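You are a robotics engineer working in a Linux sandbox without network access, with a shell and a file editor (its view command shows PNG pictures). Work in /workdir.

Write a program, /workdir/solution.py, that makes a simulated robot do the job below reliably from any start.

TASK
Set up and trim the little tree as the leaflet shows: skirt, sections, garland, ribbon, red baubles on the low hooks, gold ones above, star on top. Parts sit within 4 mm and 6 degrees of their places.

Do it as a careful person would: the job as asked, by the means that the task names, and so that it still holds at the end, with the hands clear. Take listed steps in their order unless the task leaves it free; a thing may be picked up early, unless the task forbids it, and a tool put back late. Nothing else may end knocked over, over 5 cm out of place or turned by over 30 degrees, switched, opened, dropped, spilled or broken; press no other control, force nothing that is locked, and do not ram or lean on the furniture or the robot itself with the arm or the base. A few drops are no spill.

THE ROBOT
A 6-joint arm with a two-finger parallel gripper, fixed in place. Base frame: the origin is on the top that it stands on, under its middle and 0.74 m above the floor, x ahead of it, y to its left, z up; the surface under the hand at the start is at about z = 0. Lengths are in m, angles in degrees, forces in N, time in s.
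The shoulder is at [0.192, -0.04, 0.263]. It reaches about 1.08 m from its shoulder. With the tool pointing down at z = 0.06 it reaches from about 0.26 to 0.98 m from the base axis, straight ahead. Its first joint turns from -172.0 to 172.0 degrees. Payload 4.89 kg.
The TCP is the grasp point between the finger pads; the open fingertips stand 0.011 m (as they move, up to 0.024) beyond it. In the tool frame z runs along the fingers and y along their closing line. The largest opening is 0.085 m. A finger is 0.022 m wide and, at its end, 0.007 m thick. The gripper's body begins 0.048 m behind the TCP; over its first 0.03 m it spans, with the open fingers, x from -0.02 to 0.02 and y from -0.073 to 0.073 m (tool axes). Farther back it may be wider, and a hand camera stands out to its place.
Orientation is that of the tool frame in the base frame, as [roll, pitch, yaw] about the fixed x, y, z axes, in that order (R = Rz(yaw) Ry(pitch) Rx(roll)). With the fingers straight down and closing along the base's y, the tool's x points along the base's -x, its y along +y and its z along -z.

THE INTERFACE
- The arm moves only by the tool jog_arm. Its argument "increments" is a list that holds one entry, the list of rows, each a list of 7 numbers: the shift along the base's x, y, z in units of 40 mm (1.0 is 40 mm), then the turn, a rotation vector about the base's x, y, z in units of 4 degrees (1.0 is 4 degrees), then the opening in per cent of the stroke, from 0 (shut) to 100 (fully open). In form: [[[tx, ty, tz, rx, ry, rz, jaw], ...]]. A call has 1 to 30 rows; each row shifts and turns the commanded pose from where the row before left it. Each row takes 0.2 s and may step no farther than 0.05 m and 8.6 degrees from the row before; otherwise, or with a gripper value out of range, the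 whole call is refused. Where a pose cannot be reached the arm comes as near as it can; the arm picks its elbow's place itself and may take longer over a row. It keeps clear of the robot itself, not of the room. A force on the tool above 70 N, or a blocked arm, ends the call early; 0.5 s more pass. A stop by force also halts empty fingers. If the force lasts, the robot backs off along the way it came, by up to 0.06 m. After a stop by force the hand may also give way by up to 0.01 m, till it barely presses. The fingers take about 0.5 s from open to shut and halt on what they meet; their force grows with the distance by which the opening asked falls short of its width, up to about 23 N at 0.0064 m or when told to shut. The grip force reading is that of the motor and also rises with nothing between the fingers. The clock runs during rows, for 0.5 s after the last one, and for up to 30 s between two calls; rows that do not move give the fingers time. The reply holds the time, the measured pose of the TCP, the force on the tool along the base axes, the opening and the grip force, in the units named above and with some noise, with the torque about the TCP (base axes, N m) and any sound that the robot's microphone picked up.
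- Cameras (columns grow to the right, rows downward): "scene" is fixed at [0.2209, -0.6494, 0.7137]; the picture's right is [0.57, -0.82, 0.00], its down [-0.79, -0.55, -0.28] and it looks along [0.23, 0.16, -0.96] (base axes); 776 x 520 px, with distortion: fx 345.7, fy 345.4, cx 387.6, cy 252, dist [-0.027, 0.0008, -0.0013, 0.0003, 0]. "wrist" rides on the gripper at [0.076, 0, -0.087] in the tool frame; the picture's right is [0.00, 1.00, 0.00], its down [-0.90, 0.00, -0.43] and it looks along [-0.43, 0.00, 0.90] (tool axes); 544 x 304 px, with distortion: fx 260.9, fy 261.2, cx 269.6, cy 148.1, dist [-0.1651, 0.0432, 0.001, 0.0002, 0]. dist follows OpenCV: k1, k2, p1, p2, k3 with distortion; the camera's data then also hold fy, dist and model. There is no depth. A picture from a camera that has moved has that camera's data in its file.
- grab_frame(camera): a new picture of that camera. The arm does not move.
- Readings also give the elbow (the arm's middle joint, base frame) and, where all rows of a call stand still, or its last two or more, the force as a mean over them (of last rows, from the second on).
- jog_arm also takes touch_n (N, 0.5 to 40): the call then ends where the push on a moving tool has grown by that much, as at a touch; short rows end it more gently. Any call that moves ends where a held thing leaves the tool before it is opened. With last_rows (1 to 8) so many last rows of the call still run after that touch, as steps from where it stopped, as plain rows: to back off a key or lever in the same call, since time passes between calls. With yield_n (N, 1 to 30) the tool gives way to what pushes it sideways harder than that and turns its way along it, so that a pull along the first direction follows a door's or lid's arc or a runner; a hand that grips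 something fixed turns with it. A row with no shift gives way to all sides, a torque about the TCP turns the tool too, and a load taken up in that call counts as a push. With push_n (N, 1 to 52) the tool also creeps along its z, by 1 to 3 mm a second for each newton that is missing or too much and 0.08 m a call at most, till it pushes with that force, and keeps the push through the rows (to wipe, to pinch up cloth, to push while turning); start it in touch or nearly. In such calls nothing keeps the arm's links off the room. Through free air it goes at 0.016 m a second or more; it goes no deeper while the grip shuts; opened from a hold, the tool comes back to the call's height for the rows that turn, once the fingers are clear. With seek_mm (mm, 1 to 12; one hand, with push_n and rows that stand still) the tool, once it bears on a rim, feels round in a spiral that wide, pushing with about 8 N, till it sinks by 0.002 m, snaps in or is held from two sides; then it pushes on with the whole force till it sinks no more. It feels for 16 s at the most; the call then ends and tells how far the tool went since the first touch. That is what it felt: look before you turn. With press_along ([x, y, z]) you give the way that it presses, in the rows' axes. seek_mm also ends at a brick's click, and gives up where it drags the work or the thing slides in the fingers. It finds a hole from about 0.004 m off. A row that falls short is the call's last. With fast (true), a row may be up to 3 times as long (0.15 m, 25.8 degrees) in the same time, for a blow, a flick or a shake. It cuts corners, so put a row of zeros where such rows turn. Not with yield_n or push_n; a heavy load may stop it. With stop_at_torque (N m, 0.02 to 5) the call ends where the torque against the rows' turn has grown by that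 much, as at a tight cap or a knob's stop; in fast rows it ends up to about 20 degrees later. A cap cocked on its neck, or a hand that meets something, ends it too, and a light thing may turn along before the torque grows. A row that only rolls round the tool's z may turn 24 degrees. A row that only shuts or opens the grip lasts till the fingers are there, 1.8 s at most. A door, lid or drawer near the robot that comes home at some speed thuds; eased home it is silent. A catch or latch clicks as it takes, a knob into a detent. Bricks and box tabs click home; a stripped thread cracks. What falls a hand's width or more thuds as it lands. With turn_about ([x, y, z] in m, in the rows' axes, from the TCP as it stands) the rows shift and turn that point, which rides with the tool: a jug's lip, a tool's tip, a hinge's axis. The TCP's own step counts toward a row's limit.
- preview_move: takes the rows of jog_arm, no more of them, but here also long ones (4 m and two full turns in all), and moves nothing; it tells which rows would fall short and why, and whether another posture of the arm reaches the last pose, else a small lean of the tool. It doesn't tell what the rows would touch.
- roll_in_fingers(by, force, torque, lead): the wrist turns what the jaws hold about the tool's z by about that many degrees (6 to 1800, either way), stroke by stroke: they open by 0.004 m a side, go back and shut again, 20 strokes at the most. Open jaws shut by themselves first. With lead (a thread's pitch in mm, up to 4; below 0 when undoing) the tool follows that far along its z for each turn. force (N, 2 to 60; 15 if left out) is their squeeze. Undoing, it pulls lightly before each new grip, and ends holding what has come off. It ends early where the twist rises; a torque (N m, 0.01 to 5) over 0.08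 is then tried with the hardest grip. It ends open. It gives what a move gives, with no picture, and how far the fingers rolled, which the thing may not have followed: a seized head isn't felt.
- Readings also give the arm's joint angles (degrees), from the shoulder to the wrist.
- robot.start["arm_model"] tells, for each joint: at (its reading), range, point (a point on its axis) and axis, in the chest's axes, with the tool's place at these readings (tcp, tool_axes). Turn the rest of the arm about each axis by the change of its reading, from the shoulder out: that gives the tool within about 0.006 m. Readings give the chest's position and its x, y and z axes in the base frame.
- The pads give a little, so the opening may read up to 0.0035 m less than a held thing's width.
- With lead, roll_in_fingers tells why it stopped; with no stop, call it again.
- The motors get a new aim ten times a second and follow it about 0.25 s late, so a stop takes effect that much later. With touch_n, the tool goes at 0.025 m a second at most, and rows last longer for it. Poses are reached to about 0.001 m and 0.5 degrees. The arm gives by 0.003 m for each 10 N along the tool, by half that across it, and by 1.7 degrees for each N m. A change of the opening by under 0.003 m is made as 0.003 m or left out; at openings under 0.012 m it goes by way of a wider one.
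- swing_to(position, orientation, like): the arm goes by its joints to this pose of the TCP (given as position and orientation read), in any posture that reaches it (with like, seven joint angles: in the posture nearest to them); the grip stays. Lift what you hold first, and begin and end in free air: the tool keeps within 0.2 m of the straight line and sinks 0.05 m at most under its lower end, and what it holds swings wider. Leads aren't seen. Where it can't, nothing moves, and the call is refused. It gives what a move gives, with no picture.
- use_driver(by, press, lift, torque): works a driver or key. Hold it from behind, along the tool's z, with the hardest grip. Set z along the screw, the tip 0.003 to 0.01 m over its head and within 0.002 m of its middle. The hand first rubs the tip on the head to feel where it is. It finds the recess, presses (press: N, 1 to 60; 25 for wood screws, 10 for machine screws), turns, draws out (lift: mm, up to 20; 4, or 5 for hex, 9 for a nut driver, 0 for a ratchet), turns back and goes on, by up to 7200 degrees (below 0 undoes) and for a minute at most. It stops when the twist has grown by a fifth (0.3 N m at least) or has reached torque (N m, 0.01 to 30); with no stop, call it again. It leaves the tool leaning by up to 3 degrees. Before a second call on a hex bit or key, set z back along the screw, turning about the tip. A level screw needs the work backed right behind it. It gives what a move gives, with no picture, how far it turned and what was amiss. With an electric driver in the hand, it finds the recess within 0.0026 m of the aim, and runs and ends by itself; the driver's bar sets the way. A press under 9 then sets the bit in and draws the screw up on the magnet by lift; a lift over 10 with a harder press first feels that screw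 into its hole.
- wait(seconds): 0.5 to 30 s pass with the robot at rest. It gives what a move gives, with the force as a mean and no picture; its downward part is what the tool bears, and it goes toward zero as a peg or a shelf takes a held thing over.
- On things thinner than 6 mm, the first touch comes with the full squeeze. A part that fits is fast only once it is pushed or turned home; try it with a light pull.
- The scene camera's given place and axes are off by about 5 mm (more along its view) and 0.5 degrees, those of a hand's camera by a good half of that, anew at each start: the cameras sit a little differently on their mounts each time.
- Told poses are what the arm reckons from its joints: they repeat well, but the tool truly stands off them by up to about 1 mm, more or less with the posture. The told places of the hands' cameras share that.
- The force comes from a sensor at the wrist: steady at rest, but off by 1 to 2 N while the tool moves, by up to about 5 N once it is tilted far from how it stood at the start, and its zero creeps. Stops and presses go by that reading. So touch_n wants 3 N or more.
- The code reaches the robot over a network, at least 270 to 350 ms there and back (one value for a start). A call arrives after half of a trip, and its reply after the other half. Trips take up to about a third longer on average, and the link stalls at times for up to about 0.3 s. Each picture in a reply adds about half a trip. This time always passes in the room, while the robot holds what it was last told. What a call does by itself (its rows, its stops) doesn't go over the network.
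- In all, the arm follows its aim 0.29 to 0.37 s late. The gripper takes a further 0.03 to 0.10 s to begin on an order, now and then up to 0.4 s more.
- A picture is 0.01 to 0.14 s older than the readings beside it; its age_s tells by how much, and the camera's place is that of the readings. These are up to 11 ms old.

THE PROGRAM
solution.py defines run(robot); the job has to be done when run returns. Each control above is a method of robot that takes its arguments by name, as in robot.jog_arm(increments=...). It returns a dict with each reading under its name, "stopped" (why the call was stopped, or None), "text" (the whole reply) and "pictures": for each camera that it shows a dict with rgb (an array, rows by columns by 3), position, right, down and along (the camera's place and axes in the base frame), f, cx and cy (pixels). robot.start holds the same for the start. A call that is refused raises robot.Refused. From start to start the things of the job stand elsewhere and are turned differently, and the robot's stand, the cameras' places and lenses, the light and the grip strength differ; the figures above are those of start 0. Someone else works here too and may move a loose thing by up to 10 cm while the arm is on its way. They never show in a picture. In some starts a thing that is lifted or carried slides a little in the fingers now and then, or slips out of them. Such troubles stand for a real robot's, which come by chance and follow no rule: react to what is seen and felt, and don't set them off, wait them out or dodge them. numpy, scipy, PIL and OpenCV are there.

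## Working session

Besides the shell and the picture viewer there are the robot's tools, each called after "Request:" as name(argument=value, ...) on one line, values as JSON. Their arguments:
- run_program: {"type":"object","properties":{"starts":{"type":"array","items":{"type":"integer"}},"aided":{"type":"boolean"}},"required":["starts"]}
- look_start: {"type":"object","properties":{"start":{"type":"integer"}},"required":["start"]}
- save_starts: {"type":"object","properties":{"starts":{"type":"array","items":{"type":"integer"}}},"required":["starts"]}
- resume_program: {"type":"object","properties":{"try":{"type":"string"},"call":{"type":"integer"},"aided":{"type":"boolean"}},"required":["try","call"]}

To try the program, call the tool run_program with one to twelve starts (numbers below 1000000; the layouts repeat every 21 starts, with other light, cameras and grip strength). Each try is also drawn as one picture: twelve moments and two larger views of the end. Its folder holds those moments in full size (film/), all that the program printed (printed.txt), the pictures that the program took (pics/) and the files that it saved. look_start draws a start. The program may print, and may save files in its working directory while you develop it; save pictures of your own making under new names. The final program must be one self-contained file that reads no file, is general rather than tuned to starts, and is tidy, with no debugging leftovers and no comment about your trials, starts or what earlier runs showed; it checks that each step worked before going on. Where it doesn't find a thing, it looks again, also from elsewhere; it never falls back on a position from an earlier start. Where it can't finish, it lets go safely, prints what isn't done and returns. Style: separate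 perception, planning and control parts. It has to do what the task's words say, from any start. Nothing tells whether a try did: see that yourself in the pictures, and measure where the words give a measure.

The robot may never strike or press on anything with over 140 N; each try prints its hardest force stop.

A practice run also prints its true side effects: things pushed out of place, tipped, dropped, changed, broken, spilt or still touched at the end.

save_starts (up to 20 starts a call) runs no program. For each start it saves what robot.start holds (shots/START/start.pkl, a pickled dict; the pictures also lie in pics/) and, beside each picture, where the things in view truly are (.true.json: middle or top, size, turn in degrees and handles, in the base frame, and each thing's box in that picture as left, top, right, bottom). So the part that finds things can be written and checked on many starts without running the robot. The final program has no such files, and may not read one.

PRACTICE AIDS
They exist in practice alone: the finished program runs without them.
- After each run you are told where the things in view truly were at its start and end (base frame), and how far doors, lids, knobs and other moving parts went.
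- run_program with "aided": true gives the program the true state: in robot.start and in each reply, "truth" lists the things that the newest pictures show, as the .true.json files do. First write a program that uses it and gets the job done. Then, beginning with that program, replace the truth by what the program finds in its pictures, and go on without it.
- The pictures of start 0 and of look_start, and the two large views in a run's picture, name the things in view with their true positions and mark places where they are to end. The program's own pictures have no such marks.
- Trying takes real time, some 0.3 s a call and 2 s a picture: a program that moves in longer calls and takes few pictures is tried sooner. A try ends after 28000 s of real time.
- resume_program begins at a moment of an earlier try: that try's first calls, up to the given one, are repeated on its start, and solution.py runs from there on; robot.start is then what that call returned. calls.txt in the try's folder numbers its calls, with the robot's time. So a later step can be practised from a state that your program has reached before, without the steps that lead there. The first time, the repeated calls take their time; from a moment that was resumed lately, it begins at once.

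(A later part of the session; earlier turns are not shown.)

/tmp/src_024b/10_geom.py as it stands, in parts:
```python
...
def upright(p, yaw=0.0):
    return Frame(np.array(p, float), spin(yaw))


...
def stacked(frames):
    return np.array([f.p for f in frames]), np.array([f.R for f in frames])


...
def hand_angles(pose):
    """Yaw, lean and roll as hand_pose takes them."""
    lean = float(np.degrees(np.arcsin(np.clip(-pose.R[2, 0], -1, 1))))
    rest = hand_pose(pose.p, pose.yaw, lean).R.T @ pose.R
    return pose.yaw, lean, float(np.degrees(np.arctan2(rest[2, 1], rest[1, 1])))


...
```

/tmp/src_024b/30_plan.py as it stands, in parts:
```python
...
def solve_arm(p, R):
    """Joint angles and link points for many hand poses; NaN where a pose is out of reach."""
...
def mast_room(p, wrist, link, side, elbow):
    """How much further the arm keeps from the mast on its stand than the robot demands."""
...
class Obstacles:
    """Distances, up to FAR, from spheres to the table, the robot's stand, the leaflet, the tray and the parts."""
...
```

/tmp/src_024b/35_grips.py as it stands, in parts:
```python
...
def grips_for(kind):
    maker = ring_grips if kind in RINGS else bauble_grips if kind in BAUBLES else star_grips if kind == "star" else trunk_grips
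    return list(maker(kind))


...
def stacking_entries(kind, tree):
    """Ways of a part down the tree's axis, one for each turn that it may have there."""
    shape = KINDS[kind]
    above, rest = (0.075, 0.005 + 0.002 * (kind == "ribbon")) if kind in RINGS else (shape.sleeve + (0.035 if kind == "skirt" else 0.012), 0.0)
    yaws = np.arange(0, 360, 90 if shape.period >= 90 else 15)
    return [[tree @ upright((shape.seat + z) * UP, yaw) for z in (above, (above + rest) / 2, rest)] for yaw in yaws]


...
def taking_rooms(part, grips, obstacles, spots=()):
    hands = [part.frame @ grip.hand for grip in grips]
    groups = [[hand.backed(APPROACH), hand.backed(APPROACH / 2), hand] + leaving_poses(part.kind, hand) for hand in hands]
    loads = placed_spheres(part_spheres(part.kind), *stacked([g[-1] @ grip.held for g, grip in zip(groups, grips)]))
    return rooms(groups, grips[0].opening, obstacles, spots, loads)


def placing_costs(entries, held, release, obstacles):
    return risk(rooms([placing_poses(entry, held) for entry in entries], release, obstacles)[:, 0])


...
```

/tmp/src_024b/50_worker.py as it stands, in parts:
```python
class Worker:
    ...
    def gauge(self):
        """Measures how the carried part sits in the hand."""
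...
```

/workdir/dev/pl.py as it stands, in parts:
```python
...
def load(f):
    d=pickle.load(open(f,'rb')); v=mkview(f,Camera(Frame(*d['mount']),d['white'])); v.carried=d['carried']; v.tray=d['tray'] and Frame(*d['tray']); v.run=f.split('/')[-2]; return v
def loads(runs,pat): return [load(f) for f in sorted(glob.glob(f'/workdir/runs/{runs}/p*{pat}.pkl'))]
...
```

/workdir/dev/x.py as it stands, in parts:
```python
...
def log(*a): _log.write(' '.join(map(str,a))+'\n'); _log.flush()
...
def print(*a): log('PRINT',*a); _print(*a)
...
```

```bash
cd /workdir && grep -n -A60 "== star" runs/025_start26/log.txt | cut -c1-200 | grep -v hung | sed -n 1,75p
```

```text
264:== star t 766.1 cpu 72
265-  # p097_star_check_baubles_check_place t 776.7 hand [ 0.292 -0.679  0.289] [-103.   30.   -1.]
267-     fix gold OK 0.61/65 [ 0.3164 -0.594   0.0963] yaw -11.3 tilt 0.4 err 1 -1 -1 y-1 tilt 0/1 
268-  # p098_star_check_baubles_check_place t 779.4 hand [ 0.293 -0.703  0.214] [-101.   30.    0.]
270-     fix red OK 0.70/65 [ 0.3132 -0.6156  0.0222] yaw -10.4 tilt 1.0 err 1 2 -1 y-0 tilt 1/1 
271-  # p099_star_check_baubles_check_place t 790.2 hand [ 0.509 -0.536  0.288] [-12.  30.   0.]
273-     fix gold OK 0.43/65 [ 0.423  -0.5166  0.0961] yaw 79.5 tilt 3.4 err -4 -0 -1 y-1 tilt 3/1 
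274-  # p100_star_check_baubles_check_place t 792.9 hand [ 0.536 -0.534  0.214] [-11.  30.   0.]
276-     fix red OK 0.64/65 [ 0.4498 -0.5189  0.0212] yaw 79.9 tilt 0.4 err -2 1 -2 y-0 tilt 0/0 
277-  # p101_star_check_baubles_check_place t 797.9 hand [ 0.368 -0.293  0.214] [80. 30. -0.]
279-     fix red OK 0.65/65 [ 0.3537 -0.3803  0.0223] yaw 169.4 tilt 0.4 err -0 1 -1 y-1 tilt 0/1 
280-  # p102_star_check_baubles_check_place t 800.5 hand [ 0.361 -0.319  0.287] [82. 30. -0.]
282-     fix gold OK 0.58/65 [ 0.3525 -0.4053  0.0942] yaw 168.7 tilt 3.9 err 2 0 -3 y-1 tilt 4/1 
283-  # p103_star_check_baubles_check_place t 805.3 hand [ 0.15  -0.464  0.227] [170.  20.   0.]
285-     fix red OK 0.87/65 [ 0.2149 -0.4766  0.0223] yaw -100.9 tilt 0.6 err -0 0 -1 y1 tilt 1/1 
286-  # p104_star_check_baubles_check_place t 808.0 hand [ 0.173 -0.471  0.301] [171.  20.   0.]
288-     fix gold OK 0.51/65 [ 0.236  -0.4828  0.0965] yaw -101.8 tilt 1.7 err -3 -0 -1 y-4 tilt 2/1 
289-  # p105_star_fit_align_hooks t 811.5 hand [ 0.373 -0.511  0.397] [165. -20.   0.]
290-     fix large OK 0.66/48 [ 0.3318 -0.4978  0.0705] yaw 79.9 tilt 0.0 err -1 1 -0 y-0 tilt 0/0 
291-     fix middle OK 0.50/48 [ 0.3326 -0.4984  0.1445] yaw 79.9 tilt 0.0 err -0 1 0 y-0 tilt 0/0 
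292-  # p106_star_locate_sight t 815.9 hand [ 0.271 -0.29   0.152] [165. -20.  -0.]
293-     fix tray OK 0.71/161 [ 0.2291 -0.278  -0.    ] yaw 97.5 tilt 0.0  
294-   grip star [  0. -30.  -0.] world [ 98. -30.   0.]
295-  # p107_star_take_close_on t 820.7 hand [ 0.222 -0.217  0.082] [ 98. -30.   0.]
296-     fix star OK 0.23/51 [ 0.2168 -0.1829  0.01  ] yaw 97.4 tilt 0.0 err 1 2 -0 y-1 tilt 0/0 
297-     jog {'touch_n': 5} t 826.7 [0.2181, -0.1951, 0.0416] left [0.3 0.2 0.8] F [-0.3, -0.2, -1.2] gap 0.0303 None
298-  # p108_star_take_gauge t 830.3 hand [ 0.218 -0.195  0.072] [ 97. -30.  -0.]
299-     fix star OK 0.21/24 [ 0.2167 -0.1827  0.0393] yaw 97.4 tilt 0.4 err -0 1 -1 y-2 tilt 0/1 change [0.  0.  0.1] [ 0.  -0.1  0.1]
300-  # p109_star_bring_gauge t 836.1 hand [ 0.321 -0.495  0.36 ] [-10. -30.   0.]
301-     fix star !!NO 0.10/37 [ 0.3329 -0.4975  0.3281] yaw -10.0 tilt 1.4 err 3 -1 -1 y-5 tilt 1/0 change [ 0.4  0.  -0.1] [0.1 1.5 0.2]
302-     jog {'touch_n': 12} t 842.9 [0.321, -0.4963, 0.3469] left [  0.2   0.8 -27.5] F [0.3, 0.7, 0.5] gap 0.0181 stopped in row 9: the force on the tool changed by as much as was aske
303-     jog {'touch_n': 12} t 853.2 [0.3252, -0.4968, 0.3253] left [ 0.   1.3 -5.9] F [-0.4, 0.9, 11.7] gap 0.0181 None
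304-PRINT Trouble: there is nothing under the star.
305-     jog {'touch_n': 10} t 860.1 [0.3254, -0.497, 0.3991] left [ 0.2 -0.3  0.2] F [0.5, 0.4, -0.4] gap 0.0181 None
306-     jog {'touch_n': 5} t 871.0 [0.219, -0.1957, 0.0364] left [  0.    0.4 -36.4] F [-0.1, 0.5, -0.5] gap 0.0178 stopped in row 27: the force on the tool changed by as much as was ask
307-  # p110_star_build_check_tree t 881.3 hand [ 0.333 -0.544  0.392] [ 90. -20.   0.]
308-     fix large OK 0.73/48 [ 0.3321 -0.4965  0.0705] yaw 79.9 tilt 0.0 err -1 3 -0 y-0 tilt 0/0 
309:== star t 881.3 cpu 76
310-  # p111_star_check_baubles_check_place t 890.3 hand [ 0.294 -0.702  0.214] [-101.   30.    0.]
312-     fix red OK 0.72/65 [ 0.3129 -0.6159  0.0222] yaw -9.9 tilt 0.7 err 1 1 -1 y0 tilt 1/1 
313-  # p112_star_check_baubles_check_place t 893.0 hand [ 0.3   -0.679  0.288] [-100.   30.    0.]
315-     fix gold OK 0.56/65 [ 0.3191 -0.5932  0.0959] yaw -10.4 tilt 2.6 err 2 0 -1 y-0 tilt 3/1 
316-  # p113_star_check_baubles_check_place t 903.8 hand [ 0.513 -0.531  0.288] [-11.  30.   0.]
318-     fix gold OK 0.50/65 [ 0.4246 -0.5177  0.0971] yaw 79.5 tilt 4.9 err -2 1 0 y-2 tilt 5/0 
319-  # p114_star_check_baubles_check_place t 906.5 hand [ 0.537 -0.535  0.214] [-10.  30.  -0.]
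321-     fix red OK 0.64/65 [ 0.4506 -0.5188  0.0217] yaw 80.0 tilt 0.4 err -1 1 -1 y0 tilt 0/0 
322-  # p115_star_check_baubles_check_place t 911.4 hand [ 0.365 -0.318  0.289] [80. 30.  0.]
324-     fix gold OK 0.57/65 [ 0.3526 -0.4051  0.0961] yaw 169.3 tilt 4.4 err 2 0 -1 y-1 tilt 4/0 
325-  # p116_star_check_baubles_check_place t 914.1 hand [ 0.367 -0.293  0.213] [81. 30.  0.]
327-     fix red OK 0.68/65 [ 0.3539 -0.38    0.022 ] yaw 169.2 tilt 0.4 err 0 1 -1 y-1 tilt 0/1 
328-  # p117_star_check_baubles_check_place t 919.1 hand [ 0.15  -0.465  0.228] [170.  20.  -0.]
330-     fix red OK 0.87/65 [ 0.215  -0.4766  0.0222] yaw -100.6 tilt 0.5 err -0 0 -1 y1 tilt 0/1 
331-  # p118_star_check_baubles_check_place t 921.8 hand [ 0.176 -0.471  0.302] [170.  20.  -0.]
333-     fix gold OK 0.53/65 [ 0.2378 -0.4842  0.0959] yaw -100.7 tilt 1.9 err -1 -1 -1 y-3 tilt 2/1 
334-  # p119_star_fit_align_hooks t 925.3 hand [ 0.376 -0.51   0.397] [165. -20.  -0.]
335-     fix large OK 0.63/48 [ 0.3317 -0.4977  0.0705] yaw 79.9 tilt 0.0 err -1 1 -0 y-0 tilt 0/0 
336-     fix middle OK 0.48/48 [ 0.3329 -0.498   0.1445] yaw 79.9 tilt 0.0 err -0 1 0 y-0 tilt 0/0 
337-  # p120_star_locate_sight t 930.1 hand [ 0.288 -0.203  0.072] [165. -60.  -0.]
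338-  # p121_star_locate_sight t 935.3 hand [ 0.212 -0.188  0.127] [-135.   20.    0.]
339-  # p122_star_locate_sight t 940.0 hand [ 0.266 -0.136  0.084] [-134.  -50.   -0.]
340-     fix fallen star !!NO 0.19/146 [ 0.2129 -0.1867  0.012 ] yaw 133.7 tilt 87.9 err 24 26 -36 y22 tilt 88/0 
341-  # p123_star_locate_search t 949.3 hand [ 0.364 -0.034  0.231] [-134.  -60.   -0.]
342-  # p124_star_locate_search t 955.3 hand [ 0.083 -0.222  0.29 ] [-165.   20.    0.]
343-     fix fallen star OK 0.38/125 [ 0.2104 -0.1883  0.0256] yaw 108.7 tilt 107.0 err 29 9 -35 y-3 tilt 107/0 
344-   grip star [90. 80. -0.] world [-163.  -27.    4.]
345-  # p125_star_take_close_on t 965.5 hand [ 0.248 -0.172  0.08 ] [-163.  -27.    4.]
346-     fix star !!NO 0.08/41 [ 0.2087 -0.1881  0.0257] yaw 108.5 tilt 107.0 err 27 9 -35 y-4 tilt 107/0 
347-PRINT Trouble: the star is not where it was.
348-     jog {'touch_n': 10} t 968.5 [0.2485, -0.1719, 0.1208] left [-0.2  0.1 -0.5] F [-0.5, -1.5, -1.1] gap 0.0266 None
349-  # p126_star_build_check_tree t 972.5 hand [ 0.376 -0.486  0.392] [-165.  -20.   -0.]
350-     fix large OK 0.66/36 [ 0.3316 -0.4989  0.0705] yaw 79.9 tilt 0.0 err -1 0 -0 y-0 tilt 0/0 
351:== star t 972.5 cpu 90
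352-  # p127_star_check_baubles_check_place t 977.5 hand [ 0.295 -0.703  0.214] [-101.   30.   -0.]
354-     fix red OK 0.69/65 [ 0.3129 -0.6155  0.0224] yaw -10.2 tilt 0.9 err 0 2 -1 y-0 tilt 1/1 
355-  # p128_star_check_baubles_check_place t 980.2 hand [ 0.301 -0.679  0.288] [-100.   30.   -0.]
```

```bash
cd /workdir && grep -n -B12 -A3 "no place to look" runs/025_start9/log.txt | cut -c1-200; grep -n -B14 -A3 "no way to grip" runs/025_start9/log.txt | cut -c1-200 | head -30; echo ------; grep -n -A50 "== ribbon" runs/025_start14/log.txt | cut -c1-200 | head -60
```

```text
219-NOTE shift gold bauble 1
220-   grip gold bauble 1 [-14.   0.   0.] world [82.  0. -0.]
221-  # p078_gold_take_close_on t 751.3 hand [ 0.166 -0.365  0.085] [83.  0.  0.]
222-     fix gold OK 0.58/65 [ 0.1661 -0.3659  0.0055] yaw 96.5 tilt 3.2 err 1 1 -1 y0 tilt 3/0 
223-     jog {'touch_n': 5} t 757.7 [0.1654, -0.364, 0.0381] left [0.6 0.  1. ] F [0.1, 0.1, 0.0] gap 0.0344 None
224-  # p079_gold_take_gauge t 761.6 hand [ 0.166 -0.363  0.072] [83.  3. -1.]
225-     fix gold OK 0.45/51 [ 0.1666 -0.3658  0.0389] yaw 96.1 tilt 1.5 err 1 -1 -1 y0 tilt 1/3 change [-0.9 -0.4  0.3] [-1.  -2.5 -0.6]
226-  # p080_gold_bring_gauge t 765.6 hand [ 0.202 -0.266  0.069] [77.  3.  1.]
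227-     fix gold OK 0.38/51 [ 0.2018 -0.269   0.0367] yaw 89.6 tilt 0.7 err 1 -2 -0 y1 tilt 1/1 change [-0.5  0.   0.5] [-0.1  0.8 -0.4]
228-     jog {'touch_n': 4} t 773.5 [0.2016, -0.2669, 0.0386] left [ 0.3  0.5 -1.9] F [-1.0, 0.2, -0.2] gap 0.028 stopped in row 21: the force on the tool changed by as much as was ask
229-== gold t 778.2 cpu 84
230-  # p081_gold_locate_sight t 782.3 hand [ 0.153 -0.324  0.04 ] [ 47. -60.   0.]
231:PRINT Trouble: there is no place to look from.
232-     jog {'touch_n': 10} t 799.6 [0.1293, -0.3485, 0.0598] left [ 0.1 -0.6  0.5] F [-1.2, -1.8, -3.3] gap 0.0372 None
233-  # p082_gold_build_check_tree t 805.6 hand [ 0.261 -0.523  0.393] [ 45. -20.  -0.]
234-     fix large OK 0.79/46 [ 0.293  -0.4896  0.0703] yaw 20.4 tilt 0.0 err 1 1 -0 y0 tilt 0/0 
304-     hung 0.61 [-1.8  1.3  0.5] lat 0.0 err 0 1 -0 y1 tilt 0/1
305-     fix red OK 0.61/65 [ 0.4063 -0.4492  0.0225] yaw 111.3 tilt 0.0 err 0 1 -0 y1 tilt 0/1 
306-  # p109_star_check_baubles_check_place t 1018.5 hand [ 0.228 -0.32   0.228] [110.  20.  -0.]
307-     hung 0.76 [-0.7 -0.4 -0.6] lat -2.0 err 2 -1 -1 y0 tilt 2/1
308-     fix red OK 0.76/65 [ 0.2531 -0.3791  0.022 ] yaw -159.9 tilt 1.5 err 2 -1 -1 y0 tilt 2/1 
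309-  # p110_star_check_baubles_check_place t 1021.5 hand [ 0.23  -0.319  0.287] [110.  30.   0.]
310-     hung 0.58 [-2.7  0.1 -0. ] lat 4.9 err 3 0 -1 y-1 tilt 5/1
311-     fix gold OK 0.58/65 [ 0.2641 -0.4003  0.0959] yaw -159.7 tilt 4.9 err 3 0 -1 y-1 tilt 5/1 
312-  # p111_star_fit_align_hooks t 1025.5 hand [ 0.305 -0.534  0.397] [105. -20.   0.]
313-     fix large OK 0.53/48 [ 0.2929 -0.4899  0.0703] yaw 20.3 tilt 0.0 err 1 1 -0 y0 tilt 0/0 
314-     fix middle OK 0.39/48 [ 0.293  -0.4908  0.1441] yaw 110.4 tilt 0.0 err 1 0 -0 y0 tilt 0/0 
315-  # p112_star_locate_sight t 1030.4 hand [ 0.19  -0.314  0.152] [105. -20.   0.]
316-     fix tray OK 0.73/145 [ 0.1778 -0.2728 -0.    ] yaw 96.6 tilt 0.0  
317-   grip star None
318:PRINT Trouble: there is no way to grip the star.
319-     jog {'touch_n': 10} t 1033.8 [0.1902, -0.3139, 0.1917] left [0.1 0.  0.7] F [-0.5, -1.4, -1.5] gap 0.0372 None
320-  # p113_star_build_check_tree t 1037.7 hand [ 0.305 -0.535  0.392] [105. -20.   0.]
321-     fix large OK 0.55/48 [ 0.2921 -0.4901  0.0703] yaw 20.5 tilt 0.0 err 0 1 -0 y0 tilt 0/0 
--
339-     hung 0.66 [-1.3  0.  -0.4] lat -1.3 err 0 0 -1 y-1 tilt 1/1
340-     fix red OK 0.66/65 [ 0.4057 -0.4492  0.0216] yaw 109.2 tilt 1.4 err 0 0 -1 y-1 tilt 1/1 
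341-  # p120_star_check_baubles_check_place t 1073.7 hand [ 0.229 -0.317  0.227] [110.  20.  -0.]
342-     hung 0.77 [-0.5  1.5  0.2] lat 0.3 err 1 -0 -1 y0 tilt 1/1
343-     fix red OK 0.77/65 [ 0.2524 -0.3787  0.0222] yaw -159.7 tilt 0.9 err 1 -0 -1 y0 tilt 1/1 
344-  # p121_star_check_baubles_check_place t 1076.8 hand [ 0.229 -0.319  0.288] [111.  30.   0.]
345-     hung 0.53 [-2.9  0.2  0.2] lat 4.5 err 3 -0 -1 y-0 tilt 5/1
346-     fix gold OK 0.53/65 [ 0.2637 -0.4005  0.096 ] yaw -159.3 tilt 4.5 err 3 -0 -1 y-0 tilt 5/1 
347-  # p122_star_fit_align_hooks t 1082.1 hand [ 0.305 -0.535  0.396] [105. -20.  -0.]
348-     fix large OK 0.55/48 [ 0.2922 -0.4902  0.0703] yaw 20.5 tilt 0.0 err 0 1 -0 y0 tilt 0/0 
349-     fix middle OK 0.38/48 [ 0.293  -0.4911  0.1441] yaw 110.5 tilt 0.0 err 1 -0 -0 y0 tilt 0/0 
------
87:== ribbon t 272.8 cpu 37
88-  # p031_ribbon_locate_sight t 277.8 hand [ 0.253 -0.114  0.149] [ 90. -20.   0.]
89-     fix ribbon OK 0.40/100 [ 0.2528 -0.0686 -0.    ] yaw -0.0 tilt 0.0 err -0 0 -0 y-0 tilt 0/0 
90-   grip ribbon [129. -41.  30.] world [129. -41.  30.]
91-  # p032_ribbon_take_close_on t 283.6 hand [ 0.276 -0.112  0.061] [130. -41.  30.]
92-     fix ribbon OK 0.47/75 [ 0.2537 -0.069   0.    ] yaw 0.0 tilt 0.0 err 1 0 0 y-0 tilt 0/0 
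93-     jog {'touch_n': 5} t 289.7 [0.2444, -0.1074, 0.0324] left [-0.7  0.4 -0.5] F [-1.1, -1.2, 1.2] gap 0.0149 None
94-  # p033_ribbon_take_gauge t 294.5 hand [ 0.244 -0.107  0.053] [130. -41.  29.]
95-     fix ribbon OK 0.77/55 [ 0.2581 -0.0697  0.0223] yaw -4.4 tilt 5.7 err 2 -1 1 y0 tilt 6/1 change [ 3.6 -0.6  1. ] [ 2.   5.7 -4.5]
96-NOTE slip at [ 0.3267 -0.5089  0.2794] from [ 0.2537 -0.069   0.    ]
97-PRINT Trouble: the ribbon slipped out of the fingers.
98-     jog {'touch_n': 10} t 303.6 [0.3267, -0.5087, 0.3189] left [ 0.  -0.2  0.5] F [-1.2, 0.4, -1.0] gap 0.0019 None
99-  # p034_ribbon_build_check_tree t 306.5 hand [ 0.3   -0.473  0.393] [-105.  -20.    0.]
100-     fix large OK 0.65/48 [ 0.2879 -0.5169  0.0705] yaw 29.7 tilt 0.0 err 1 -2 0 y-0 tilt 0/0 
101:== ribbon t 306.5 cpu 39
102-  # p035_ribbon_locate_sight t 312.4 hand [ 0.353 -0.401  0.097] [-120.  -60.    0.]
103-   !! MOVED p035_ribbon_locate_sight middle tree section [2. 5. 0. 7.] 3
104-  # p036_ribbon_locate_sight t 325.5 hand [ 0.233 -0.61   0.12 ] [-120.   40.    0.]
105-   !! MOVED p036_ribbon_locate_sight large tree section [ -2.  -2.   0. -19.] 3
106-   !! MOVED p036_ribbon_locate_sight wired bead garland [ -1.   2.   0. -18.] 3
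107-   !! MOVED p036_ribbon_locate_sight middle tree section [ -9.  -5.   0. -36.] 5
108-     jog {} t 333.1 [0.4201, -0.5153, 0.0952] left [-3.2 -0.3 -0.4] F [-2.1, -2.2, 0.3] gap 0.0 stopped in row 26: the held thing left the tool; the commanded pose is
109-PRINT Trouble: the hand was held up on its way.
110-     jog {'touch_n': 10} t 337.2 [0.4542, -0.515, 0.1153] left [ 0.7 -0.5  0.5] F [-2.0, -1.8, 0.2] gap 0.0 None
111-  # p037_ribbon_build_check_tree t 340.8 hand [ 0.334 -0.516  0.393] [-180.  -20.    0.]
112-   !! MOVED p037_ribbon_build_check_tree large tree section [1. 0. 0. 5.] 0
113-   !! MOVED p037_ribbon_build_check_tree wired bead garland [1. 0. 0. 5.] 2
114-   !! MOVED p037_ribbon_build_check_tree middle tree section [6. 0. 0. 4.] 0
115-     fix large OK 0.60/36 [ 0.285  -0.5159  0.0705] yaw 106.6 tilt 0.0 err -1 0 0 y1 tilt 0/0 
116:== ribbon t 340.8 cpu 45
117-  # p038_ribbon_locate_sight t 345.4 hand [ 0.416 -0.515  0.095] [180. -60.   0.]
118-  # p039_ribbon_locate_sight t 351.7 hand [ 0.317 -0.624  0.116] [105. -50.  -0.]
119-  # p040_ribbon_locate_sight t 361.6 hand [ 0.287 -0.409  0.121] [90. 40.  0.]
120-     fix ribbon None
121-  # p041_ribbon_locate_search t 365.0 hand [ 0.287 -0.375  0.247] [90. 20.  0.]
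122-  # p042_ribbon_locate_search t 369.2 hand [ 0.409 -0.445  0.247] [30. 20. -0.]
123-     fix ribbon !!NO 0.16/191 [ 0.4119 -0.4972  0.    ] yaw -0.0 tilt 0.0 err -21 -21 -37 y-0 tilt 0/51 
124-  # p043_ribbon_search_overview t 377.1 hand [ 0.246 -0.8    0.366] [-180.    0.   -0.]
125-  # p044_ribbon_search_overview t 381.2 hand [ 0.311 -0.45   0.375] [-180.  -10.    0.]
126-  # p045_ribbon_search_overview t 385.6 hand [ 0.31  -0.101  0.375] [-180.  -10.   -0.]
127-     fix ribbon None
128-  # p046_ribbon_search_overview t 392.1 hand [ 0.33  -0.716  0.366] [90.  0.  0.]
129-  # p047_ribbon_search_overview t 396.1 hand [ 0.33  -0.43   0.375] [ 90. -10.  -0.]
130-  # p048_ribbon_search_overview t 400.5 hand [ 0.329 -0.08   0.374] [ 90. -10.  -0.]
131-     fix ribbon None
132-PRINT Trouble: the ribbon is not to be found.
133-     jog {'touch_n': 10} t 404.1 [0.3292, -0.0803, 0.4143] left [ 0.2 -0.1 -0.5] F [-0.4, -1.0, -0.2] gap 0.0 None
134-  # p049_ribbon_build_check_tree t 408.7 hand [ 0.288 -0.562  0.392] [ 90. -20.   0.]
135-     fix large OK 0.68/36 [ 0.2861 -0.514   0.0705] yaw 97.5 tilt 0.0 err 1 2 0 y-9 tilt 0/0 
136:== ribbon t 408.7 cpu 53
137-  # p050_ribbon_locate_sight t 413.3 hand [ 0.254 -0.64   0.095] [ 75. -60.  -0.]
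138-   !! MOVED p050_ribbon_locate_sight middle tree section [ 0. -4.  0.  0.] 2
139-  # p051_ribbon_locate_sight t 421.4 hand [ 0.4   -0.516  0.115] [180. -50.   0.]
140-   !! MOVED p051_ribbon_locate_sight large tree section [ 1.  1.  0. -4.] 0
141-   !! MOVED p051_ribbon_locate_sight wired bead garland [ 0.  1.  0. -5.] 2
142-   !! MOVED p051_ribbon_locate_sight middle tree section [ 0.  4.  0. -4.] 0
143-  # p052_ribbon_locate_sight t 425.8 hand [ 0.352 -0.403  0.096] [-120.  -60.   -0.]
144-     fix ribbon None
145-  # p053_ribbon_locate_search t 429.3 hand [ 0.392 -0.334  0.188] [-120.  -60.    0.]
146-  # p054_ribbon_locate_search t 434.1 hand [ 0.218 -0.637  0.247] [-120.   20.    0.]
```

```bash
cd /workdir && cat dev/pl.py; python3 - <<'E'
import pickle,glob
for f in sorted(glob.glob('runs/02[345]*/p*_ribbon_*gauge.pkl')):
    d=pickle.load(open(f,'rb')); print(f[5:40],d['gap'],end=' | ')
E
cat runs/025_start14/calls.txt | sed -n 125,160p | cut -c1-160
```

```text
exec(open('/workdir/dev/lib.py').read())
import sys,time
sys.path.insert(0,'/workdir/dev')
import sheet as _sh
RUNS=['011_start1','013_start0','013_start4','013_start13','013_start14']
def files(run,pat): return sorted(glob.glob(f'/workdir/runs/{run}/p*{pat}*.pkl'))
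def mkview(f,cam):
    d=pickle.load(open(f,'rb'))
    hand=Frame(np.array(d['tcp']),Rotation.from_euler('xyz',d['ori'],degrees=True).as_matrix())
    v=View(d,hand,d['gap'],cam); v.name=f.split('/')[-1][:-4]; v.gap=d['gap']
    v.parts={n:Part(n,k,None if p is None else Frame(p,R),fitted=ft) for n,(k,p,R,ft) in d.get('parts',{}).items()}
    v.held=None if d.get('held') is None else Frame(*d['held'])
    v.truth=d.get('truth') or []
    return v
def draw(v,items,scale=2,mask=False,gamma=0.8):
    im=(255*(v.data['rgb'][:,:,::-1]/255.)**gamma).astype(np.uint8)
    if mask: im[np.isnan(v.cues[0])]=im[np.isnan(v.cues[0])]//2+np.array([100,0,100],np.uint8)
    im=cv2.resize(im,None,fx=scale,fy=scale,interpolation=cv2.INTER_CUBIC)
    for o,f in items:
        g=v.eye.inverse()@f; _,px,_=v.contour(o,g.p,g.R)
        for u in px:
            if np.all(np.abs(u)<2000): cv2.circle(im,tuple(int(round(c*16)) for c in (u+0.5)*scale-0.5),14,(255,255,0),-1,cv2.LINE_AA,4)
    cv2.putText(im,v.name,(4,14),0,0.5,(255,0,255),1)
    return im
def show(ims,cols=3,out='/workdir/view/a.png'): _sh.sheet(ims,out,cols,1.0)
MOUNTS=pickle.load(open('/workdir/dev/mounts.pkl','rb'))
_cams={}
def camera(run):
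    if run not in _cams:
        c=_cams[run]=Camera(nudge(MOUNTS[run][0])); mkview(files(run,'002')[0],c)
    return _cams[run]
def views(run,*pats): return [mkview(f,camera(run)) for p in pats for f in files(run,p)]
def rectify(v,frame,ex,ey,o,xr,yr,res=0.0004,gamma=0.7,grid=0.02,zf=None):
    xs=np.arange(xr[0],xr[1],res); ys=np.arange(yr[1],yr[0],-res)
    X=np.asarray(o)+xs[None,:,None]*np.asarray(ex)+ys[:,None,None]*np.asarray(ey)
    if zf: X[...,2]=zf(np.hypot(X[...,0],X[...,1]))
    uv=v.pixels((v.eye.inverse()@frame)(X)).astype(np.float32)
    im=cv2.remap(v.data['rgb'][:,:,::-1].copy(),uv[...,0],uv[...,1],cv2.INTER_CUBIC)
    im=(255*(im/255.)**gamma).astype(np.uint8); ov=im.copy()
    for x in np.arange(np.ceil(xr[0]/grid)*grid,xr[1],grid):
        c=int(round((x-xr[0])/res)); cv2.line(ov,(c,0),(c,im.shape[0]),(255,255,0),1)
        for i in (im,ov): cv2.putText(i,f'{x*1000:.0f}',(c+2,12),0,0.35,(255,0,0),1)
    for y in np.arange(np.ceil(yr[0]/grid)*grid,yr[1],grid):
        r=int(round((yr[1]-y)/res)); cv2.line(ov,(0,r),(im.shape[1],r),(255,255,0),1)
        for i in (im,ov): cv2.putText(i,f'{y*1000:.0f}',(2,r-2),0,0.35,(0,0,255),1)
    return cv2.addWeighted(im,0.75,ov,0.25,0)
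def load(f):
    d=pickle.load(open(f,'rb')); v=mkview(f,Camera(Frame(*d['mount']),d['white'])); v.carried=d['carried']; v.tray=d['tray'] and Frame(*d['tray']); v.run=f.split('/')[-2]; return v
def loads(runs,pat): return [load(f) for f in sorted(glob.glob(f'/workdir/runs/{runs}/p*{pat}.pkl'))]
ZC={'large':0.0465,'middle':0.0435,'small':0.0495,'garland':0.005,'red':0.028,'gold':0.028,'skirt':0.022,'ribbon':0.009,'star':0.039,'stand':0.047}
def true_of(v,kind,near=None):
    T=[t for t in v.truth if kind in t['name'].split()]
    if near is not None: T.sort(key=lambda t:np.linalg.norm(t['centre']-near))
    if not T: return None,None
    return upright(np.array(T[0]['centre'])-ZC[kind]*UP,T[0]['yaw']),T[0]
023_start24/p032_ribbon_take_gauge. 0.003 | 023_start24/p033_ribbon_bring_gauge 0.003 | 023_start25/p032_ribbon_take_gauge. 0.0028 | 023_start25/p033_ribbon_bring_gauge 0.0028 | 023_start26/p035_ribbon_take_gauge. 0.0033 | 023_start26/p036_ribbon_bring_gauge 0.003 | 023_start27/p043_ribbon_take_gauge. 0.0032 | 023_start27/p044_ribbon_bring_gauge 0.0032 | 023_start28/p032_ribbon_take_gauge. 0.0032 | 023_start28/p033_ribbon_bring_gauge 0.0032 | 023_start29/p032_ribbon_take_gauge. 0.0033 | 023_start29/p033_ribbon_bring_gauge 0.0033 | 023_start31/p032_ribbon_take_gauge. 0.0032 | 023_start31/p033_ribbon_bring_gauge 0.0032 | 023_start32/p032_ribbon_take_gauge. 0.0029 | 023_start32/p033_ribbon_bring_gauge 0.0029 | 023_start32/p036_ribbon_take_gauge. 0.0032 | 023_start32/p037_ribbon_bring_gauge 0.0032 | 023_start33/p032_ribbon_take_gauge. 0.0032 | 023_start33/p040_ribbon_take_gauge. 0.0032 | 023_start33/p041_ribbon_bring_gauge 0.0032 | 023_start36/p035_ribbon_take_gauge. 0.0028 | 023_start36/p036_ribbon_bring_gauge 0.0028 | 024_start19/p033_ribbon_take_gauge. 0.0027 | 024_start19/p034_ribbon_bring_gauge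 0.0023 | 024_start22/p036_ribbon_take_gauge. 0.0028 | 024_start22/p037_ribbon_bring_gauge 0.0028 | 024_start27/p037_ribbon_take_gauge. 0.0028 | 024_start27/p038_ribbon_bring_gauge 0.0028 | 024_start28/p033_ribbon_take_gauge. 0.0028 | 024_start28/p034_ribbon_bring_gauge 0.0024 | 025_start14/p033_ribbon_take_gauge. 0.0025 | 025_start19/p033_ribbon_take_gauge. 0.0023 | 025_start19/p034_ribbon_bring_gauge 0.0023 | 025_start26/p040_ribbon_take_gauge. 0.003 | 025_start26/p041_ribbon_bring_gauge 0.003 | 025_start27/p040_ribbon_take_gauge. 0.0028 | 025_start27/p041_ribbon_bring_gauge 0.0028 | 025_start7/p077_ribbon_take_gauge.p 0.0027 | 025_start7/p078_ribbon_bring_gauge. 0.0027 | 025_start9/p033_ribbon_take_gauge.p 0.0028 | 025_start9/p034_ribbon_bring_gauge. 0.0028 | 125 269.0 s jog_arm
126 270.3 s wait
127 270.7 s preview_move
128 272.8 s jog_arm
129 273.1 s grab_frame
130 273.7 s preview_move
131 277.8 s jog_arm
132 278.1 s grab_frame
133 279.8 s preview_move
134 280.3 s preview_move
135 283.6 s jog_arm
136 283.9 s grab_frame
137 286.0 s jog_arm
138 289.7 s jog_arm
139 291.0 s jog_arm
140 293.1 s jog_arm
141 294.5 s wait
142 294.8 s grab_frame
143 295.6 s preview_move
144 301.0 s jog_arm
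145 303.6 s jog_arm
146 304.0 s preview_move
147 306.5 s jog_arm
148 306.8 s grab_frame
149 307.9 s preview_move
150 311.0 s jog_arm
151 312.4 s wait
152 312.7 s grab_frame
153 318.0 s preview_move
154 324.1 s jog_arm
155 325.5 s wait
156 325.8 s grab_frame
157 326.6 s preview_move
158 333.1 s jog_arm
159 334.5 s wait
160 337.2 s jog_arm
```

```bash
cd /workdir && grep -n -A42 "NOTE shift red" runs/025_start19/log.txt | cut -c1-190; echo; grep -n -E "grip red|hung|fix red.*change" runs/025_start27/log.txt | cut -c1-190 | head -24
```

```text
178:NOTE shift red bauble 1
179-   grip red bauble 1 [51. 13.  0.] world [142.  13.  -0.]
180-  # p064_red_take_close_on t 569.3 hand [ 0.21  -0.374  0.084] [142.  13.   0.]
181-     fix red OK 0.81/65 [ 0.2191 -0.3811  0.0053] yaw 91.6 tilt 1.1 err 2 0 -1 y1 tilt 1/1 
182-     jog {'touch_n': 5} t 575.6 [0.2175, -0.3808, 0.039] left [0.5 0.3 0.3] F [0.4, -0.1, 0.3] gap 0.0339 None
183-  # p065_red_take_gauge t 579.4 hand [ 0.213 -0.377  0.072] [143.  14.  -0.]
184-     fix red OK 0.48/50 [ 0.2156 -0.3791  0.0388] yaw 93.3 tilt 2.0 err 2 -1 -0 y2 tilt 2/1 change [-1.2 -1.3  0.5] [0.5 1.5 1.8]
185-  # p066_red_bring_gauge t 582.7 hand [ 0.214 -0.29   0.069] [169.  13.  -2.]
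186-     fix red OK 0.69/50 [ 0.2165 -0.2894  0.0341] yaw 117.6 tilt 1.1 err 3 -1 -2 y-0 tilt 1/1 change [-0.2  0.  -1.6] [ 0.8 -0.9 -2.2]
187-     jog {'touch_n': 4} t 590.4 [0.2137, -0.2891, 0.0403] left [ 0.2 -0.3 -1.2] F [1.0, 0.0, 0.7] gap 0.0281 None
188-== red t 595.1 cpu 61
189-  # p067_red_locate_sight t 598.5 hand [ 0.211 -0.293  0.096] [-144.   20.    0.]
190-  # p068_red_locate_sight t 603.6 hand [ 0.262 -0.231  0.039] [-129.  -60.    0.]
191-  # p069_red_locate_sight t 614.9 hand [ 0.223 -0.292  0.095] [-23.  20.  -0.]
192-     fix ball OK 0.83/120 [ 0.2164 -0.2893  0.0052] yaw 0.0 tilt 0.0 err -5 -1 0 tilt 0/22 
193-     fix loop OK 0.39/75 [ 0.211  -0.2899  0.006 ] yaw -64.1 tilt 22.8 err 1 -1 -1 tilt 23/22 
194-  # p070_red_fit_hang t 623.0 hand [ 0.271 -0.35   0.194] [111.   5.  -0.]
195-     fix large OK 0.54/24 [ 0.3158 -0.4694  0.0703] yaw 20.4 tilt 0.0 err 4 -3 -0 y0 tilt 0/0 
196-   grip red bauble 1 [-119.   36.   -4.] world [180.  13.   0.]
197-  # p071_red_take_close_on t 630.4 hand [ 0.206 -0.29   0.082] [-180.   13.    0.]
198-     fix red OK 0.78/65 [ 0.2127 -0.2896  0.0054] yaw -63.1 tilt 21.1 err 2 -0 -1 y1 tilt 21/22 
199-     jog {'touch_n': 5} t 636.8 [0.2171, -0.2893, 0.0379] left [-0.4 -0.1  0.5] F [0.4, 0.4, 0.8] gap 0.0339 None
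200-  # p072_red_take_gauge t 640.5 hand [ 0.211 -0.29   0.071] [-180.   15.   -1.]
201-     fix red OK 0.69/43 [ 0.2087 -0.2909  0.0383] yaw -64.0 tilt 21.3 err 4 -0 -3 y0 tilt 21/23 change [1.4 0.5 0.6] [-1.1 -2.6 -1.8]
202-PRINT Trouble: there is no way to carry the red bauble 1.
203-     jog {'touch_n': 10} t 643.8 [0.2109, -0.2897, 0.111] left [0.4 0.  0.2] F [1.0, 0.7, -0.3] gap 0.0277 None
204-     jog {'touch_n': 5} t 651.4 [0.216, -0.2906, 0.0386] left [ -0.2   0.2 -38.6] F [0.8, 0.3, 1.1] gap 0.0277 stopped in row 22: the force on the tool changed by as much as was ask
205-  # p073_red_build_check_tree t 660.3 hand [ 0.358 -0.467  0.392] [180. -20.   0.]
206-     fix large OK 0.85/48 [ 0.3123 -0.468   0.0703] yaw 20.5 tilt 0.0 err 0 -2 -0 y1 tilt 0/0 
207-== red t 660.3 cpu 66
208-  # p074_red_locate_sight t 665.7 hand [ 0.212 -0.293  0.094] [-150.   20.    0.]
209-  # p075_red_locate_sight t 673.2 hand [ 0.222 -0.284  0.095] [60. 20. -0.]
210-  # p076_red_locate_sight t 678.0 hand [ 0.226 -0.292  0.094] [-15.  20.   0.]
211-     fix ball OK 0.83/120 [ 0.2166 -0.2896  0.0054] yaw 0.0 tilt 0.0 err -5 -3 1 tilt 0/30 
212-     fix loop OK 0.40/75 [ 0.2094 -0.292   0.0073] yaw 115.4 tilt 30.8 err 1 -1 -1 tilt 31/30 
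213-  # p077_red_fit_hang t 685.9 hand [ 0.27  -0.35   0.195] [110.   5.   0.]
214-     fix large OK 0.62/24 [ 0.3157 -0.4694  0.0703] yaw 20.4 tilt 0.0 err 4 -3 -0 y0 tilt 0/0 
215-   grip red bauble 1 [78. 31.  7.] world [-165.   -0.    8.]
216-  # p078_red_take_close_on t 693.0 hand [ 0.213 -0.281  0.084] [-165.    0.    8.]
217-     fix red OK 0.78/65 [ 0.2105 -0.2907  0.0063] yaw 115.7 tilt 29.2 err 2 -0 -1 y1 tilt 29/30 
218-     jog {'touch_n': 5} t 699.2 [0.2165, -0.2875, 0.0386] left [-0.5  0.5 -0.6] F [0.5, 1.0, -0.3] gap 0.0339 None
219-  # p079_red_take_gauge t 703.0 hand [ 0.215 -0.285  0.072] [-165.    2.    6.]
220-     fix red OK 0.60/50 [ 0.2118 -0.2895  0.0397] yaw 116.5 tilt 29.0 err 3 -0 -2 y1 tilt 29/31 change [-2.1 -1.5  0.3] [ 0.6  4.2 -1.4]

155:   grip red bauble 3 [-90.  33.  -0.] world [-7. 33.  0.]
160:     fix red OK 0.67/48 [ 0.2151 -0.3508  0.0346] yaw 84.4 tilt 3.2 err -3 -1 -0 y1 tilt 3/3 change [-1.2  2.4  0.6] [-0.7  3.   0.6]
162:     fix red OK 0.52/48 [ 0.5278 -0.4947  0.0413] yaw 89.8 tilt 1.0 err -5 -1 -1 y2 tilt 1/2 change [-0.3  0.8  0.2] [-0.8  0.5  0.2]
164:     hung 0.57 [0.4 1.7 0.4] lat -0.2 err -1 -0 -1 y1 tilt 0/0
171:   grip red bauble 2 [105. -41.  -0.] world [-172.  -41.   -0.]
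176:     fix red OK 0.64/43 [ 0.2146 -0.3925  0.0314] yaw 82.9 tilt 7.1 err -0 2 -2 y-0 tilt 7/1 change [-1.7  0.  -2.5] [-0.3  6.6 -0.4]
178:     fix red OK 0.63/41 [ 0.3753 -0.3392  0.0388] yaw -178.0 tilt 1.4 err -2 -0 -5 y2 tilt 1/5 change [ 2.2 -2.1 -1.7] [-0.5 -2.6  1. ]
180:     hung 0.66 [ 0.3 -0.7 -0.8] lat -0.8 err -1 -1 -2 y0 tilt 1/2
187:   grip red bauble 1 [107. -33.  10.] world [-170.  -33.   10.]
192:     fix red OK 0.67/38 [ 0.2044 -0.4323  0.0328] yaw 83.5 tilt 3.3 err -0 0 -4 y-2 tilt 3/7 change [-0.2  1.2 -2.2] [-0.6 -1.7  0.4]
194:     fix red OK 0.68/39 [ 0.3722 -0.6472  0.0396] yaw -2.9 tilt 2.2 err 1 -1 -5 y0 tilt 2/6 change [-0.7 -2.2 -1.2] [-1.3  1.8 -0.1]
196:     hung 0.60 [-0.5 -0.9 -0.6] lat 1.6 err 1 -2 -3 y-1 tilt 2/7
203:   grip red bauble 4 [-90.  33.  -0.] world [-7. 33.  0.]
208:     fix red OK 0.68/46 [ 0.2206 -0.3071  0.0353] yaw 83.8 tilt 4.7 err -3 -1 -1 y1 tilt 5/5 change [-1.6  2.5  1. ] [-0.6  4.2  0.9]
210:     fix red OK 0.53/45 [ 0.228  -0.4933  0.0402] yaw -91.4 tilt 0.7 err 4 -1 -1 y1 tilt 1/2 change [ 0.2  0.5 -0.5] [-0.2  0.9 -0.5]
212:     hung 0.58 [ 0.5 -0.6 -1.4] lat 2.8 err 4 -2 -3 y0 tilt 3/1
249:     hung 0.51 [-2.4  0.3 -0.1] lat 1.1 err -0 -1 -1 y1 tilt 1/1
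265:     hung 0.47 [-1.3  0.  -0.5] lat 5.8 err -2 0 -1 y-2 tilt 6/1
281:     hung 0.39 [-0.7 -0.5 -0.4] lat 0.1 err -1 -1 -1 y1 tilt 0/1
295:     hung 0.55 [ 3.6 -0.9 -0.6] lat 0.1 err -1 -1 -1 y6 tilt 1/1
299:     hung 0.50 [2.8 1.4 1. ] lat -5.7 err 1 -3 -1 y6 tilt 6/1
302:     hung 0.56 [ 4.3 -1.2 -0.8] lat -2.3 err -0 -1 -2 y-2 tilt 2/0
305:     hung 0.63 [-2.8  1.6  0.5] lat -6.8 err -1 -0 -2 y5 tilt 7/8
308:     hung 0.55 [2.3 3.3 1.8] lat 1.6 err -1 0 1 y1 tilt 2/1
```

```bash
cd /workdir && cat dev/lib.py; cat > /tmp/t9.py <<'E'
exec(open('/workdir/dev/pl.py').read())
v=loads('025_start9','112_star_locate_sight')[0]
star=v.parts['star']; tray=v.tray
import re
leaf=[l for l in open('/workdir/runs/025_start9/log.txt') if l.startswith('leaflet')][0]; print(leaf)
nums=[float(x) for x in re.findall(r'-?\d+\.\d*(?:e-?\d+)?',leaf)]
leaflet=upright(nums[:3],nums[3])
obs=Obstacles([p for p in v.parts.values() if p is not star],tray,leaflet)
tree=upright(v.parts['stand'].frame.p*[1,1,0],v.parts['large'].frame.yaw)
entries=stacking_entries('star',tree); grips=grips_for('star')
tr=taking_rooms(star,grips,obs)[:,0]
for g,r in zip(grips,tr):
    if r>-0.01:
        h=star.frame@g.hand; p,R=stacked([h]); a,l=solve_arm(p,R)
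        print(np.round(hand_angles(g.hand)),'%.4f'%r,np.round(placing_costs(entries,g.held,g.release,obs),2),np.round(a[0]),mast_room(p,*l))
print(star.frame.p,star.frame.yaw)
E
python3 /tmp/t9.py
```

```text
import glob
_src=''.join(open(f).read() for f in sorted(glob.glob('/workdir/src/*.py')))
exec(compile(_src,'/workdir/dev/_all.py','exec'))
open('/workdir/dev/_all.py','w').write(_src)
np.set_printoptions(precision=4,suppress=True,linewidth=200)
import json,pickle
from scipy import optimize
def truth_parts(T):
    P={}; n={'red':0,'gold':0}
    for t in T:
        nm=t['name']
        if 'holder' in nm: continue
        k=[k for k in ('stand','skirt','large','middle','small','garland','ribbon','star','red','gold') if k in nm.split()][0]
        c=np.array(t['centre']); kind=k
        z={'large':0.0465,'middle':0.0435,'small':0.0495,'garland':0.005}.get(k,t['size'][2]/2)
        if k in n: n[k]+=1; k=k+' '+str(n[k])
        P[k]=Part(k,kind,upright(c-z*UP,t['yaw']))
    return P
def layout(i):
    T=json.load(open(f'/workdir/shots/{i}/pics/000_scene.true.json'))['things']
    P=truth_parts(T); s=P['star'].frame
    tray=upright(s.p-s.R@TRAY_STAR,s.yaw)
    P={k:v for k,v in P.items() if v.kind not in BAUBLES}
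    for kind in BAUBLES:
        for j,seat in enumerate(POCKETS[4*(kind=='gold'):][:4]):
            nm=f'{kind} {j+1}'; P[nm]=Part(nm,kind,tray@upright(seat))
    return P,tray
leaflet (array([ 0.0958, -0.8763,  0.    ]), -3.0000000000000004)

[ 90. -68.  -0.] 0.0012 [inf inf inf inf] [-44.  39. 136. 116. 135. -24.] [0.1155]
[ 0.1684 -0.1757  0.01  ] 96.23668718624037
```

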